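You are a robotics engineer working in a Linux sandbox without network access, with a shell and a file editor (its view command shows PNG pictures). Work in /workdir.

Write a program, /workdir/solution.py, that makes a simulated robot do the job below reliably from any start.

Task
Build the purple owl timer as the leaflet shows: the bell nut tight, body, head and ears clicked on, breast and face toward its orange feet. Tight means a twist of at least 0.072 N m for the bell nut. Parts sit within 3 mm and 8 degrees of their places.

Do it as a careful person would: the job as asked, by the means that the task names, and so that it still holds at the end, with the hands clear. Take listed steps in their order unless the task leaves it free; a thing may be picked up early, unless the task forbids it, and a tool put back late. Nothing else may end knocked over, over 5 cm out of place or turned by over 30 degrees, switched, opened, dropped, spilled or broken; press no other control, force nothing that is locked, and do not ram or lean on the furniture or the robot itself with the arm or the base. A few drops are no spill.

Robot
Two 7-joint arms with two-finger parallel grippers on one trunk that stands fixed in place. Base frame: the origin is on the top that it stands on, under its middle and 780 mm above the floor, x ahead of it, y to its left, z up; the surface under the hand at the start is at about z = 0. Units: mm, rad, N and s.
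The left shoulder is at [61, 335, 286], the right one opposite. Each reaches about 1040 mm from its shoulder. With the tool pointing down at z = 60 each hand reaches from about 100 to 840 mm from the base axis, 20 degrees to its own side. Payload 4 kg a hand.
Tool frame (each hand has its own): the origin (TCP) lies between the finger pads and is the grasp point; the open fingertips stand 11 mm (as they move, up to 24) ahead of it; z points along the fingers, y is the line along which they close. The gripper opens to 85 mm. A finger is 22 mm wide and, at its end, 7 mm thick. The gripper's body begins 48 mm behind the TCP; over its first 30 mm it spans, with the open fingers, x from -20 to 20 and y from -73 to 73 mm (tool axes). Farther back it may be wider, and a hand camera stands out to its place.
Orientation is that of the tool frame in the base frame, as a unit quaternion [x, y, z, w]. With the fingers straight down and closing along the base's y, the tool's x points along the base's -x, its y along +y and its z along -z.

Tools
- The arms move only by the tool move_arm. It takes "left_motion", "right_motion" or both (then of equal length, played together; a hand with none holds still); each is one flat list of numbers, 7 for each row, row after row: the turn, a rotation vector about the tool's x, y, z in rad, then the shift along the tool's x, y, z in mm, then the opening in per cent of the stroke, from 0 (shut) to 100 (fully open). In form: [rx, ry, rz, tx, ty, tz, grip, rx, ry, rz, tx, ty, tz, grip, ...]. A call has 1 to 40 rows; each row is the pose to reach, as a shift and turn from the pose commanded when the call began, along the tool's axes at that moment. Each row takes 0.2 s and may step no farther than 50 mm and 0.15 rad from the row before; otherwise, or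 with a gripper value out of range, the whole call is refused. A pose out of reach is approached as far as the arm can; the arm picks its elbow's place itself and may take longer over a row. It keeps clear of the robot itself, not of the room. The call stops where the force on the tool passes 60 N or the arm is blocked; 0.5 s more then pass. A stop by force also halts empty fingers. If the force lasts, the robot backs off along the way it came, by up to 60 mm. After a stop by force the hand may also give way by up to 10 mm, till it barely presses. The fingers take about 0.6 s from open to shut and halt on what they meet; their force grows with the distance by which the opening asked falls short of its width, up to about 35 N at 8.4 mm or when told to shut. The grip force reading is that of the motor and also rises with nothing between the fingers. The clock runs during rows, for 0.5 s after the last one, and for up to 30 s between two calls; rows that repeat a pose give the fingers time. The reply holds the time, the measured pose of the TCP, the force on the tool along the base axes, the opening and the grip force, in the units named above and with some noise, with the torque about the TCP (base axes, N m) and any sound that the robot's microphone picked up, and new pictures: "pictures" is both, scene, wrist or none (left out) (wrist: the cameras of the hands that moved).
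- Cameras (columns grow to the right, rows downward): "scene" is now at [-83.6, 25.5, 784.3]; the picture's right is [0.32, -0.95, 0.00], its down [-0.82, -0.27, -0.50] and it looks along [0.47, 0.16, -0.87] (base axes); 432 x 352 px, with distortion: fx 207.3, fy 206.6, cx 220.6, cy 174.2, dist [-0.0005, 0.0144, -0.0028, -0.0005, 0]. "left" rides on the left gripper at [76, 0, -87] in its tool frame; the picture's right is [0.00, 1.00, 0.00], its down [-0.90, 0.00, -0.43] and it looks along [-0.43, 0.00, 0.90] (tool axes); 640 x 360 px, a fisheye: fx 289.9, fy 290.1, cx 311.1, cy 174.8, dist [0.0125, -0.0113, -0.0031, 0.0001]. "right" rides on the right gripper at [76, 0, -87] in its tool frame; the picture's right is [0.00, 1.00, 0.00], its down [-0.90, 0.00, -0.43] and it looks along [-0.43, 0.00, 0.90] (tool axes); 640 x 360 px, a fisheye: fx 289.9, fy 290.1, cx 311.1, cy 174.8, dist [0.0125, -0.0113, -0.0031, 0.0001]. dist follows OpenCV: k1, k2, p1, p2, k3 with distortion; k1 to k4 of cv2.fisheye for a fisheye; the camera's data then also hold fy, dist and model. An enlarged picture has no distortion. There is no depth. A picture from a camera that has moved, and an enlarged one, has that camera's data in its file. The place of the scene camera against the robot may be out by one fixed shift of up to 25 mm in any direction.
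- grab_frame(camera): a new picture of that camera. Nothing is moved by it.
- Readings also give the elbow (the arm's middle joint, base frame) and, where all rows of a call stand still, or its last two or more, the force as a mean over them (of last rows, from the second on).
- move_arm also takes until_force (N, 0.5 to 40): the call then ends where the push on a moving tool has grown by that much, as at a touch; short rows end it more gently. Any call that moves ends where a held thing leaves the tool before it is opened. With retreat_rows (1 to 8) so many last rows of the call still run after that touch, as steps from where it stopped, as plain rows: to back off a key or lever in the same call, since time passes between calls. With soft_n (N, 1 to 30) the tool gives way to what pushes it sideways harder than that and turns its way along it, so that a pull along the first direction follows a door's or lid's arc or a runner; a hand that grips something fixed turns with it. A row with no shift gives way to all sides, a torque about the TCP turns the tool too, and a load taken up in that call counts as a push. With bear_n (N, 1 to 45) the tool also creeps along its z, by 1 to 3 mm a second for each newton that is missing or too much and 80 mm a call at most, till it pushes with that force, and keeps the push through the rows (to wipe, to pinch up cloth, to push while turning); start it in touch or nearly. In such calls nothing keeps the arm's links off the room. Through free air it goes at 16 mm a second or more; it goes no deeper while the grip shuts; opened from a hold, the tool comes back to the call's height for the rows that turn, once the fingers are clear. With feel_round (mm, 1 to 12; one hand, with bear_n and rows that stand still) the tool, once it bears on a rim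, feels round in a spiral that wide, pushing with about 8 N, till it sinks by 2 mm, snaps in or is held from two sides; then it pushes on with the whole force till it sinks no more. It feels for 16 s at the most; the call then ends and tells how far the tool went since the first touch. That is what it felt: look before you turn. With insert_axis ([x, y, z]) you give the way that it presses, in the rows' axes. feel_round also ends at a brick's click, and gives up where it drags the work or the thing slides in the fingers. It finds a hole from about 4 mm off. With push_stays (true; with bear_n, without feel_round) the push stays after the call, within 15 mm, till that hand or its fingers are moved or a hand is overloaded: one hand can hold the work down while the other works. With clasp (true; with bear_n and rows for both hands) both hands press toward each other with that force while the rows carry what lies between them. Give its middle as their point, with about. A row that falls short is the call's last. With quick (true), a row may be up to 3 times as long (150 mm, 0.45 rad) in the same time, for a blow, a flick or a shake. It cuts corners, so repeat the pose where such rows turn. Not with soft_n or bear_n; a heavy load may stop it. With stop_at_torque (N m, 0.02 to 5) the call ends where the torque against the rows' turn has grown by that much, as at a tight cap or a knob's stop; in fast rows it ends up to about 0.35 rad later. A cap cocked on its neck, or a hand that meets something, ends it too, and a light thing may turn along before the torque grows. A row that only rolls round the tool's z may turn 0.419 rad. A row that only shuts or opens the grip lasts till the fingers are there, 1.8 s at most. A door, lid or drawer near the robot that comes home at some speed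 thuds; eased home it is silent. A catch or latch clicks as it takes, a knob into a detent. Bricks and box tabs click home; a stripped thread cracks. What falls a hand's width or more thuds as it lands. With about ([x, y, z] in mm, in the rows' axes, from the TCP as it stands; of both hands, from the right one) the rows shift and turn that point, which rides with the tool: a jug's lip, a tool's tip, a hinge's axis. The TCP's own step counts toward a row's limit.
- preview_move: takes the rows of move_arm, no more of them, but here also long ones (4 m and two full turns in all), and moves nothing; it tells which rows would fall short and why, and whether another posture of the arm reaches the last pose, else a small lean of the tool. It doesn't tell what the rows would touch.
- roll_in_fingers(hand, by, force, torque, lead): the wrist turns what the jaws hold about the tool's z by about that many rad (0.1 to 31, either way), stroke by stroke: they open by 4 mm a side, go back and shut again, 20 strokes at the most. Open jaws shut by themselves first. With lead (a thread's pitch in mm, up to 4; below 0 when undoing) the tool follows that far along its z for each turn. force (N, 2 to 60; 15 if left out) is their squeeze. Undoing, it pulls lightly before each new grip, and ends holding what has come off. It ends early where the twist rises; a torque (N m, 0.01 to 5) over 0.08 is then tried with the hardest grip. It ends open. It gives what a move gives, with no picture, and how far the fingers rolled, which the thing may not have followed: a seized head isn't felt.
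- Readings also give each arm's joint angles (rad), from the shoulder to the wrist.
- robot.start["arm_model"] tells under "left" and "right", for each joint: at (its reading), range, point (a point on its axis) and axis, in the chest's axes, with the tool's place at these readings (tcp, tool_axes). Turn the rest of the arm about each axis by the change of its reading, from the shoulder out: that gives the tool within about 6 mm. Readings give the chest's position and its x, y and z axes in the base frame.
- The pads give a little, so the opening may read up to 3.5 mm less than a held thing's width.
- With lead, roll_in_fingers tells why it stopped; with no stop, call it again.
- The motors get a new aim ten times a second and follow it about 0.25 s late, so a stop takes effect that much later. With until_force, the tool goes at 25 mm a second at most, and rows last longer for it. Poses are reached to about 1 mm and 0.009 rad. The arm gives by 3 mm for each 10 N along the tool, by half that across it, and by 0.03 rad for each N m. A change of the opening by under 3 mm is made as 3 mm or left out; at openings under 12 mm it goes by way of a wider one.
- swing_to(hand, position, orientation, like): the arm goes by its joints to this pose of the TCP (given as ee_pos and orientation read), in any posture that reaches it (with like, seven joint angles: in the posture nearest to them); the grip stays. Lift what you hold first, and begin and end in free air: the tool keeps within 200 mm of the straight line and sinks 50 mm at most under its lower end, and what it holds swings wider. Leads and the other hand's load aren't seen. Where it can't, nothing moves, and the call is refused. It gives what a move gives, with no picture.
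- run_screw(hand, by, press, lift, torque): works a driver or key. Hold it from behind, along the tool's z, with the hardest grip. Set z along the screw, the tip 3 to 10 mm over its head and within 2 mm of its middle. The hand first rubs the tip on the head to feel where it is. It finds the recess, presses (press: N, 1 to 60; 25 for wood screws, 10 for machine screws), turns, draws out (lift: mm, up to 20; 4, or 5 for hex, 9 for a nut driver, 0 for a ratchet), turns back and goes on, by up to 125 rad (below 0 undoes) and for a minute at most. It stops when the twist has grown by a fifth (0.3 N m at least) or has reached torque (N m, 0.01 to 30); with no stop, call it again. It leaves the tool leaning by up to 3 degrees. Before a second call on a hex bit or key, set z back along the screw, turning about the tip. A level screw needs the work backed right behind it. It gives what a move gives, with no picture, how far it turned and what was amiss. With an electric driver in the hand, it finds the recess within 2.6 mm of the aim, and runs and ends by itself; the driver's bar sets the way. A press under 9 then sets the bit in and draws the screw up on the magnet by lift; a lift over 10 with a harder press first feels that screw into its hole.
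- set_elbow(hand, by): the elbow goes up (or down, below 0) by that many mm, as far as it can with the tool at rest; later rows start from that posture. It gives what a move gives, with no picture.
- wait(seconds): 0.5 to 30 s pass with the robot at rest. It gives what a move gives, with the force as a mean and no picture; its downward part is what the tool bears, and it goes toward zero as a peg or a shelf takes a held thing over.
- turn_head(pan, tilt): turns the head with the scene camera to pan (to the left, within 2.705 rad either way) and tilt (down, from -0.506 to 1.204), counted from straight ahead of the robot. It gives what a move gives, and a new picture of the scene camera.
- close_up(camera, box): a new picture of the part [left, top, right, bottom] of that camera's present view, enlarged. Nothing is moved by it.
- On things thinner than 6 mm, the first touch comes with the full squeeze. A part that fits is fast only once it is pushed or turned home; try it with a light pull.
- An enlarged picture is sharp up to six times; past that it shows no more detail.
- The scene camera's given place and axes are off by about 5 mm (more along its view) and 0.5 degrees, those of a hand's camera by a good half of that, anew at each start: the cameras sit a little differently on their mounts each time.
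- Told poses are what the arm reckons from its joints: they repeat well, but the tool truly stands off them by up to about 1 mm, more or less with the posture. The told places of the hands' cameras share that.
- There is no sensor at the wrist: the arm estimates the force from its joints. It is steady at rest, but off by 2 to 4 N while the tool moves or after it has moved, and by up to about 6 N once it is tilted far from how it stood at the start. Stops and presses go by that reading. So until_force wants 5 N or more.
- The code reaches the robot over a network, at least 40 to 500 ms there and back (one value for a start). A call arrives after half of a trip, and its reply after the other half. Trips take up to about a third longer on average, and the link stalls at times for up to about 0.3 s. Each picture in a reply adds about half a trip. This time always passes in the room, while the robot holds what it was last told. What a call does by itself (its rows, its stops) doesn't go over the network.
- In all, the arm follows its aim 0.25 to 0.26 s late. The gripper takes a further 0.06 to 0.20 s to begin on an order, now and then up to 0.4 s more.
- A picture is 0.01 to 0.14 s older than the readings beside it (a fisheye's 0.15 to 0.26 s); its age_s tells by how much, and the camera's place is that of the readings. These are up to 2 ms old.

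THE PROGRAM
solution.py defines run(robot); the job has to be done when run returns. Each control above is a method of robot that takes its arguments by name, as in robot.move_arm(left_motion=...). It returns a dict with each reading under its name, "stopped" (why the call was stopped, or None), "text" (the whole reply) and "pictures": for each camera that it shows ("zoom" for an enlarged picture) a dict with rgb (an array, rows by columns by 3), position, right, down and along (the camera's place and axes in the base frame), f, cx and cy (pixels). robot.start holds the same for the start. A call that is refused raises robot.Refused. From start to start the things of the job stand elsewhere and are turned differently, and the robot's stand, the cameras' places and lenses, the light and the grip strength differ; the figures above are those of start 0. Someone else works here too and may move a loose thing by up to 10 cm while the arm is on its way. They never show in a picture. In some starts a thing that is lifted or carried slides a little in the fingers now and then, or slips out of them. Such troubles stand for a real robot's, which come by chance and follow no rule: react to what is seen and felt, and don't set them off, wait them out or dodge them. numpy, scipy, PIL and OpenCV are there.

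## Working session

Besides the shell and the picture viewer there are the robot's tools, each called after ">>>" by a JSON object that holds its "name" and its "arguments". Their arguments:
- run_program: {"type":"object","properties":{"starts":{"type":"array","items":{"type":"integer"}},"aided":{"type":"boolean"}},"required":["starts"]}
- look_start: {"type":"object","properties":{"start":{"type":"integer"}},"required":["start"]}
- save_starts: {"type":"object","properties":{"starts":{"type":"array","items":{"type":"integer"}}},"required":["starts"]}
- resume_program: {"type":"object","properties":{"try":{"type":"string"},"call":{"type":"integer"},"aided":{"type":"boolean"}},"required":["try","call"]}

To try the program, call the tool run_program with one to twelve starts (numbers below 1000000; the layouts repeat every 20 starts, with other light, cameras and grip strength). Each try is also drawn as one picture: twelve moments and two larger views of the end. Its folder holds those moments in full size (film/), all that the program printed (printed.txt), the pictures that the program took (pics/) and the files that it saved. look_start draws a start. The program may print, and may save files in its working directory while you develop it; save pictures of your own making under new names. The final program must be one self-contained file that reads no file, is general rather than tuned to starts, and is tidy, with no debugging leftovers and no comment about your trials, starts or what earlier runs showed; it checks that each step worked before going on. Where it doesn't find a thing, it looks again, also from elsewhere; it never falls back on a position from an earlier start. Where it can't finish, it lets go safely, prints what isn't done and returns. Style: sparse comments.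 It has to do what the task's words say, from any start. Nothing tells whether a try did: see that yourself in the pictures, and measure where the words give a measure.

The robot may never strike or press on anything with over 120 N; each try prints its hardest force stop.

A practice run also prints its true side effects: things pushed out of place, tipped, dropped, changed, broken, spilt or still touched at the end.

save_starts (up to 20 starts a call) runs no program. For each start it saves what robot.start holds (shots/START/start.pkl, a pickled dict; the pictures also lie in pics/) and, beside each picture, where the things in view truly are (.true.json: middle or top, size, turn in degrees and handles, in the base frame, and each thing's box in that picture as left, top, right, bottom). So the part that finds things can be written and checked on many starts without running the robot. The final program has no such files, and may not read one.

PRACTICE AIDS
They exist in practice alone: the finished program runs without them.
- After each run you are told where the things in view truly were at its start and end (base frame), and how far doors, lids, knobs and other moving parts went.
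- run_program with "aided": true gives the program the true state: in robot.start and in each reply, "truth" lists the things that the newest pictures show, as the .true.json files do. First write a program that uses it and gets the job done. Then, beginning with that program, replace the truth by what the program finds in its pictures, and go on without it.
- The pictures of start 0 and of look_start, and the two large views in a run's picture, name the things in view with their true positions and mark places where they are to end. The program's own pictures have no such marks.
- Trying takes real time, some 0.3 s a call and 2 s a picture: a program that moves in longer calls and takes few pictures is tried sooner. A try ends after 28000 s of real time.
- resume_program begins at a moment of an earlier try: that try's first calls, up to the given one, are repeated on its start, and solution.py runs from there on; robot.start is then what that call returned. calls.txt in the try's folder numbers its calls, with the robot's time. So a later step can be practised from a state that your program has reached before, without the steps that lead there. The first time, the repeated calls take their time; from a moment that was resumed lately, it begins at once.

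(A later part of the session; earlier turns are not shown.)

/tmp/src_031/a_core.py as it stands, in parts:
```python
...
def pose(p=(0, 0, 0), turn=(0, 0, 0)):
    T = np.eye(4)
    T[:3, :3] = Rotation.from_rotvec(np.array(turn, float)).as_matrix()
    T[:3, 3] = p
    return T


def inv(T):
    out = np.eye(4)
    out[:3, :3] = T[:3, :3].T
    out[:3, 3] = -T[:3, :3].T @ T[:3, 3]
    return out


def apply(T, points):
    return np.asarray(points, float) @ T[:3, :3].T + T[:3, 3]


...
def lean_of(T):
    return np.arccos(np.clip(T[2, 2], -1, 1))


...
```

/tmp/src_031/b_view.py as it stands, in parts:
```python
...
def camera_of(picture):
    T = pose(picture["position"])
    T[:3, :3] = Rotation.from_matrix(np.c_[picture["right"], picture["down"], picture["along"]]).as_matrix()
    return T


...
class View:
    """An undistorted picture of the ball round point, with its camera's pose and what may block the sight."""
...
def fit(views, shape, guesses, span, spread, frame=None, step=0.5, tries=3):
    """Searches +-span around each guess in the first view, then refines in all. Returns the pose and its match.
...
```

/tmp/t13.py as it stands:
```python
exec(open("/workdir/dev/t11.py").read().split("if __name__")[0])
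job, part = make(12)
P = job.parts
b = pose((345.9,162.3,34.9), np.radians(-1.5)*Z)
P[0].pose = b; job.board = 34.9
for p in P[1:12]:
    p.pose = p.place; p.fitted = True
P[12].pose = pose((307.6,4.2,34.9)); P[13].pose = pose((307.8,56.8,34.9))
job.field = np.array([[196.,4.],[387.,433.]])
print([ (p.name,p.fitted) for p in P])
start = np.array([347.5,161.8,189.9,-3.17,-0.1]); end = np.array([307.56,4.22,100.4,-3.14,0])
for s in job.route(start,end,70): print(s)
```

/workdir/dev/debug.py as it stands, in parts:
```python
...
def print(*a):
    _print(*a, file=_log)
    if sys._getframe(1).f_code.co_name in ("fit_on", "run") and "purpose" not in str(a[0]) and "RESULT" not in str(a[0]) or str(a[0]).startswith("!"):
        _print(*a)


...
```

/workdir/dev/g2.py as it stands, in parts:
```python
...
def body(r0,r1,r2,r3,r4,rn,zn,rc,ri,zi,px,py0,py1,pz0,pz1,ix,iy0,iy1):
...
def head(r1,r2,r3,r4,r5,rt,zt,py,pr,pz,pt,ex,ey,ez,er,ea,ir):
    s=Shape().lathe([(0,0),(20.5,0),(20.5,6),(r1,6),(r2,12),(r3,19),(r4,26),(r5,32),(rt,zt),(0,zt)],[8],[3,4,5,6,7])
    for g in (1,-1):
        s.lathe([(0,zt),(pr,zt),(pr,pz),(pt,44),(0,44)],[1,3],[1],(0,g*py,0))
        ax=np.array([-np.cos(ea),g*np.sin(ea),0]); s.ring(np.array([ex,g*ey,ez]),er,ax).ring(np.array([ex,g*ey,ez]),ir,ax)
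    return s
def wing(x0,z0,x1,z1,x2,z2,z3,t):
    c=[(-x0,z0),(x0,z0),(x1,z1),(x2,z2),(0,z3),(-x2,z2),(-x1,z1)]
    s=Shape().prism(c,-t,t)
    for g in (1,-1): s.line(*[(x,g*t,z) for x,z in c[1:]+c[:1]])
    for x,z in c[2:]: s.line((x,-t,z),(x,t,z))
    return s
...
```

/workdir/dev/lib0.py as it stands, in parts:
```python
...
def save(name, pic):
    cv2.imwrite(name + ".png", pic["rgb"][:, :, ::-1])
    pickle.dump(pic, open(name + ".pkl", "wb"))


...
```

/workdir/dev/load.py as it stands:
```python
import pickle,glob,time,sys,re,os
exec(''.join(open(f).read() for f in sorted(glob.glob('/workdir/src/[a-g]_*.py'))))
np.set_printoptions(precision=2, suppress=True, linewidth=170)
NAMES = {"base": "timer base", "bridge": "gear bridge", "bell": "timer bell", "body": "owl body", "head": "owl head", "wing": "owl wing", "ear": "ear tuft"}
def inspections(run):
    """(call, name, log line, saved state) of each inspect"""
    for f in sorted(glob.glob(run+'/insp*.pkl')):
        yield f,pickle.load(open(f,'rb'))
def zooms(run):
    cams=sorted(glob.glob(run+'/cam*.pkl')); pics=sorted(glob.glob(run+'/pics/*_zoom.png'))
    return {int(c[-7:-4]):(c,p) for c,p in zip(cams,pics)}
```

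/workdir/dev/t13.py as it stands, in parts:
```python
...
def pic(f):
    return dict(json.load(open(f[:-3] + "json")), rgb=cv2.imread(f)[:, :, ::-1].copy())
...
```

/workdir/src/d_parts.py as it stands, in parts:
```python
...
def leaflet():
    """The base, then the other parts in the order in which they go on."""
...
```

View /tmp/m.png

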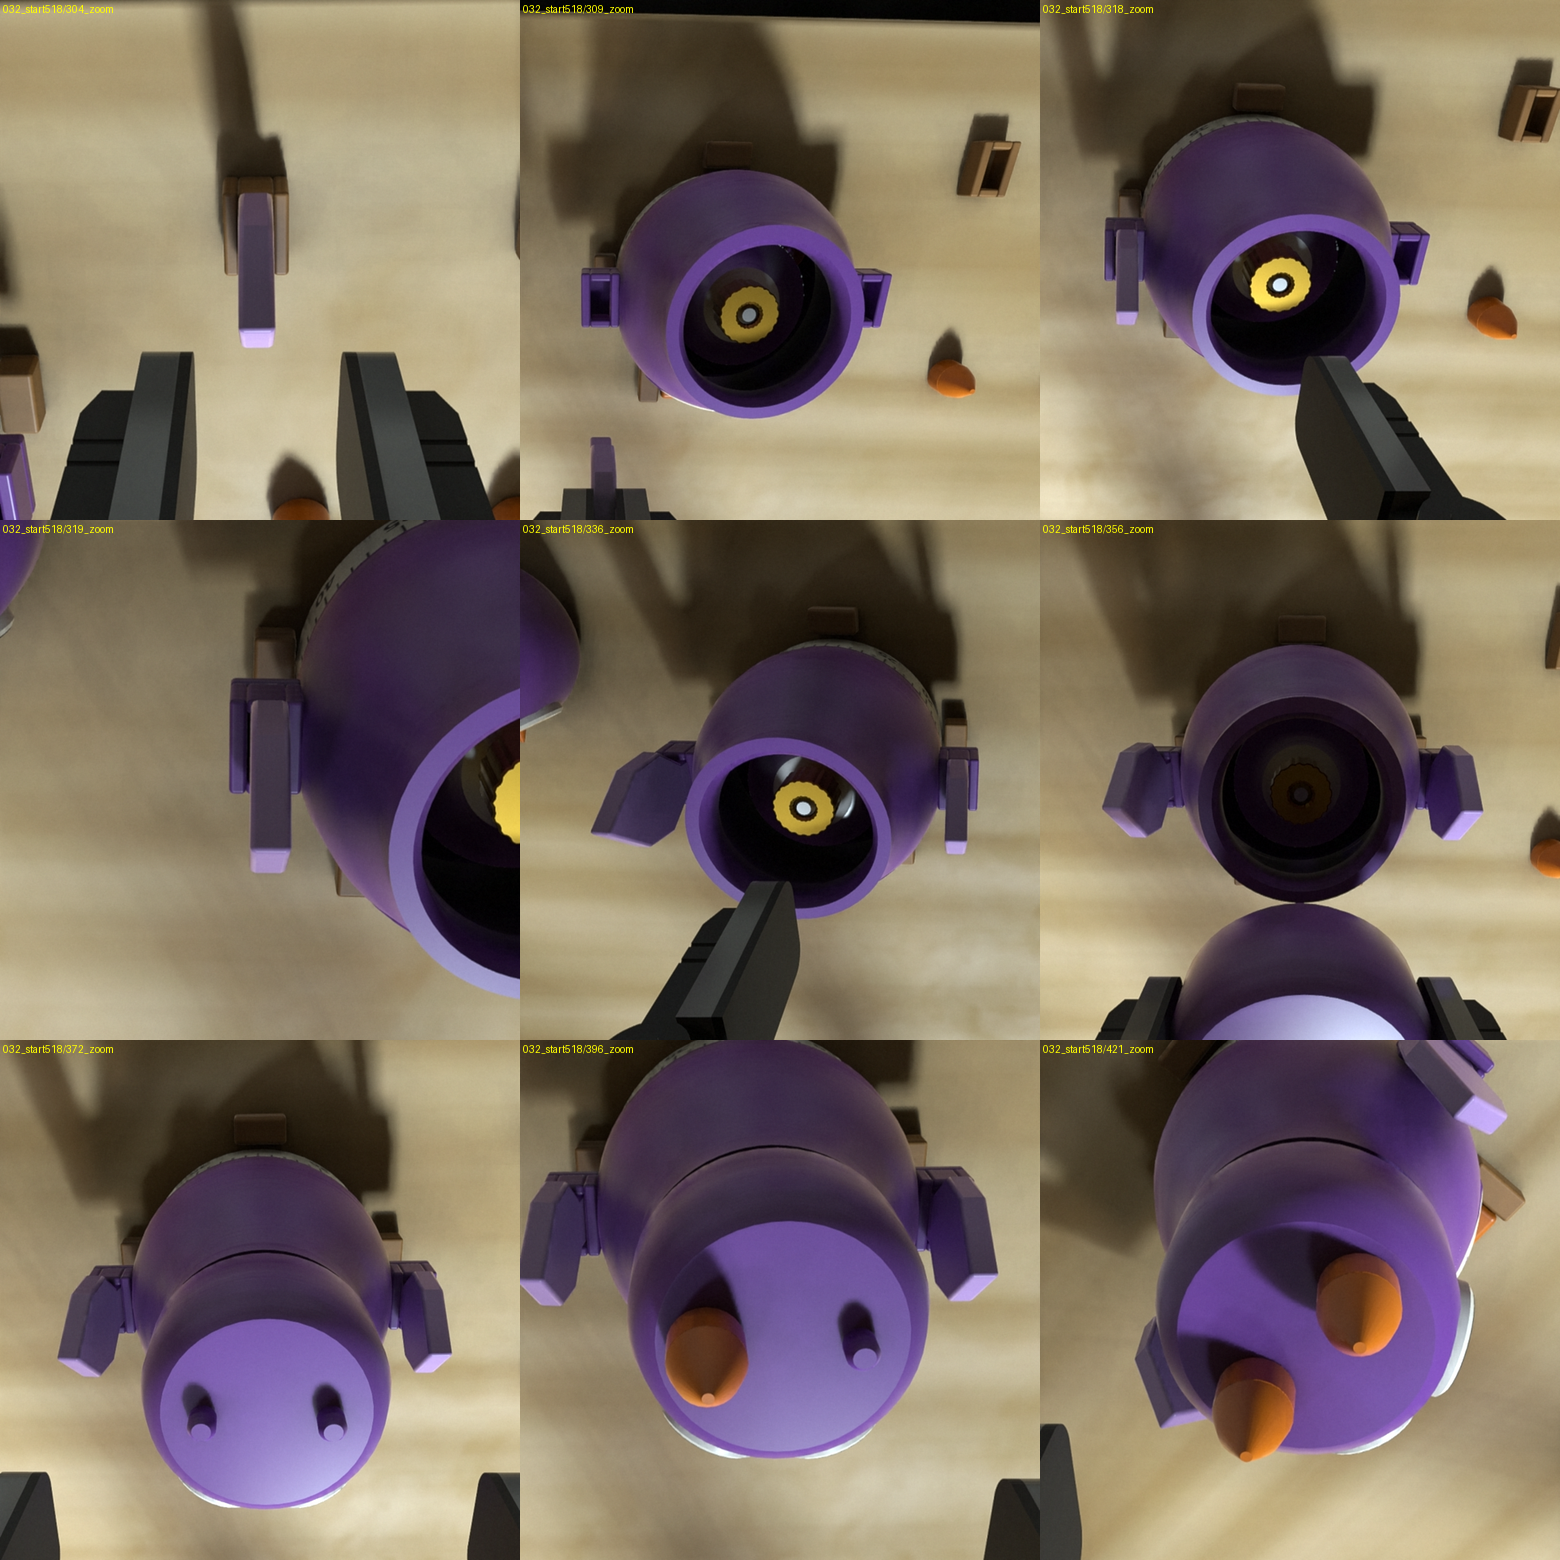

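```bash
cd /workdir; cat > dev/t18.py <<'EOF'
__name__ = "x"
exec(open("/workdir/dev/t13.py").read())
parts = leaflet(); body = parts[8]; wing = parts[9]; head = parts[11]
for n in sys.argv[2:]:
    p = pic(f"/workdir/runs/{sys.argv[1]}/pics/{n}_zoom.png"); cam = camera_of(p); tool = cam @ inv(told)
    v = View(p, cam, tool, 70, np.array([344, 62, 90.]), 80)
    B = pose((344, 62, 52))
    if int(n) > 360: v.blockers.append((head.shape, B @ head.seat))
    B, s = fit([v], body.shape, [B], (6, 6, 6, 0, 0, 0), (9, 9, 9, 0.01, 0.01, 0.05), step=1)
    v.blockers[1:] = [(body.shape, B)] * 0 + ([(head.shape, B @ head.seat)] if int(n) > 360 else [])
    out = f"{n} body {B[:3, 3].round(1)} {s:.2f}"
    for y in (44.6, -44.6):
        W = B @ pose((0, y, 16)); F = B @ pose((0, y, 20))
        T, s = fit([v], wing.shape, [W], (0, 0, 0, 0.16, 0.1, 0), (0.4, 0.4, 0.3, 0.2, 0.2, 0.03), frame=F, step=0.3)
        E = inv(W) @ T
        out += f" | {y} middle off {(apply(E, wing.middle) - wing.middle).round(1)} lean {np.degrees(lean_of(E)):.1f} ({s:.2f})"
    print(out)
EOF
python dev/t18.py 032_start518 318 336 356 372 382 396 407
```

```text
318 body [345.9  60.2  55.5] 0.70 | 44.6 middle off [ 0.1 -0.3  0. ] lean 1.3 (0.67) | -44.6 middle off [ 0.3  2.9 -0.2] lean 9.5 (0.12)
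336 body [345.5  60.6  55.5] 0.64 | 44.6 middle off [ 0.   1.6 -0. ] lean 3.8 (0.55) | -44.6 middle off [0.2 0.2 0. ] lean 1.4 (0.67)
356 body [345.6  60.2  55.8] 0.53 | 44.6 middle off [ 0.1  1.5 -0.2] lean 6.2 (0.51) | -44.6 middle off [-0.2  0.5 -0. ] lean 1.9 (0.58)
372 body [345.7  60.5  56.2] 0.45 | 44.6 middle off [ 0.3  1.8 -0. ] lean 4.3 (0.51) | -44.6 middle off [0.3 0.4 0. ] lean 1.6 (0.58)
382 body [345.6  60.3  56.9] 0.39 | 44.6 middle off [-0.2  1.7 -0.1] lean 5.3 (0.55) | -44.6 middle off [-0.4  0.8 -0. ] lean 2.3 (0.59)
396 body [345.9  60.3  56.1] 0.42 | 44.6 middle off [ 0.5  1.8 -0.1] lean 5.1 (0.52) | -44.6 middle off [ 0.4  0.5 -0. ] lean 2.0 (0.58)
407 body [343.7  58.9  56. ] 0.58 | 44.6 middle off [-0.3  1.6 -0.1] lean 5.1 (0.62) | -44.6 middle off [-0.2  0.4  0.1] lean 1.0 (0.60)
```

```bash
cd /workdir; cmp solution.py runs/032_start518/solution.py && echo same; grep -n "open(\|pickle\|truth\|imwrite\|print(\|#" solution.py | cut -c1-170; sed -n 1,25p solution.py; python - <<'EOF'
from PIL import Image
ims=[Image.open(f"/workdir/runs/032_start{n}/film.png").crop((70,600,570,1000)) for n in (401,501,503,514,513,516)]
m=Image.new("RGB",(1500,800))
for k,i in enumerate(ims): m.paste(i,(k%3*500,k//3*400))
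m.save("/tmp/m.png")
EOF
```

```text
same
66:# ---------------------------------------------------------------- shapes
296:# ---------------------------------------------------------------- fitting shapes to pictures
471:# ---------------------------------------------------------------- the hands
671:# ---------------------------------------------------------------- the parts
824:    if part.large and score > DOUBTFUL:  # its round outline fits at any turn
828:    if part.threaded and T[:3, 2] @ part.pose[:3, 2] < 0:  # its two ends look alike
845:# ---------------------------------------------------------------- the board, and ways over it
1013:# ---------------------------------------------------------------- finding things
1015:PATIENCE = 3300  # seconds on the robot's clock
1204:# ---------------------------------------------------------------- the job
1257:            seen[2, 3] = min(seen[2, 3], guess[2, 3])  # one view tells distance poorly, and nothing slides upward
1275:        for lean in () if part.flat else (0.35, 0.6):  # from these it tips upright
1432:                    print(f"The {part.name} is nowhere to be seen.")
1437:                print(f"Fitting the {part.name}: {trouble}.")
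1454:        print(f"Stopped: {trouble}.")
1459:    print("Not fitted: " + ", ".join(missing) if missing else "The owl timer is built.")
"""Builds the purple owl timer. Units are mm and rad; poses are 4 x 4 matrices."""
import collections
import contextlib
import functools
import itertools
import operator
import re
from typing import NamedTuple

import cv2
import numpy as np
from scipy import ndimage
from scipy.spatial.transform import Rotation

X, Y, Z = np.eye(3)
norm, score_of = np.linalg.norm, operator.itemgetter(0)
cv2.setNumThreads(1)


class Trouble(Exception):
    pass


def pose(p=(0, 0, 0), turn=(0, 0, 0)):
    T = np.eye(4)
```

View /tmp/m.png

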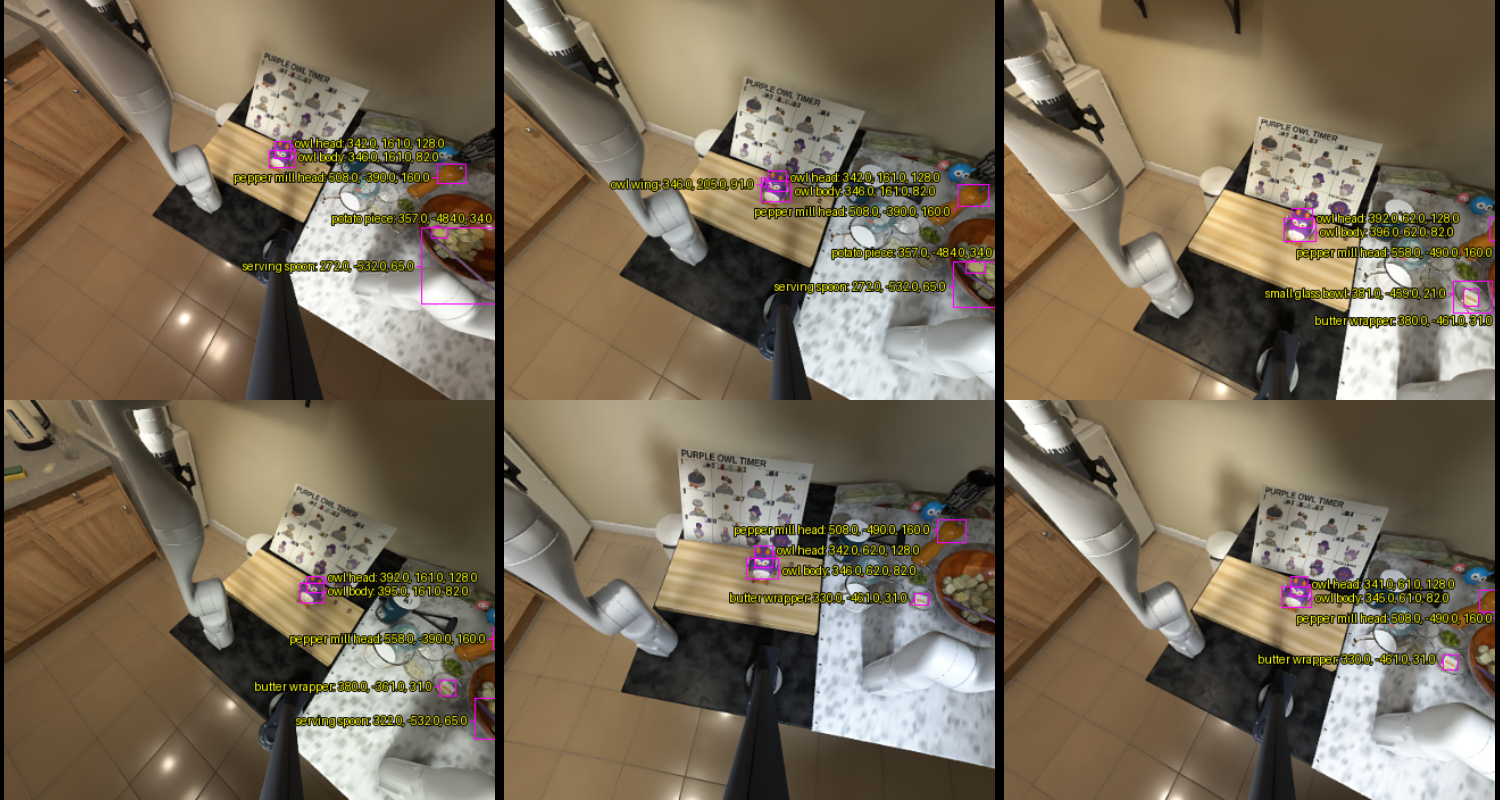

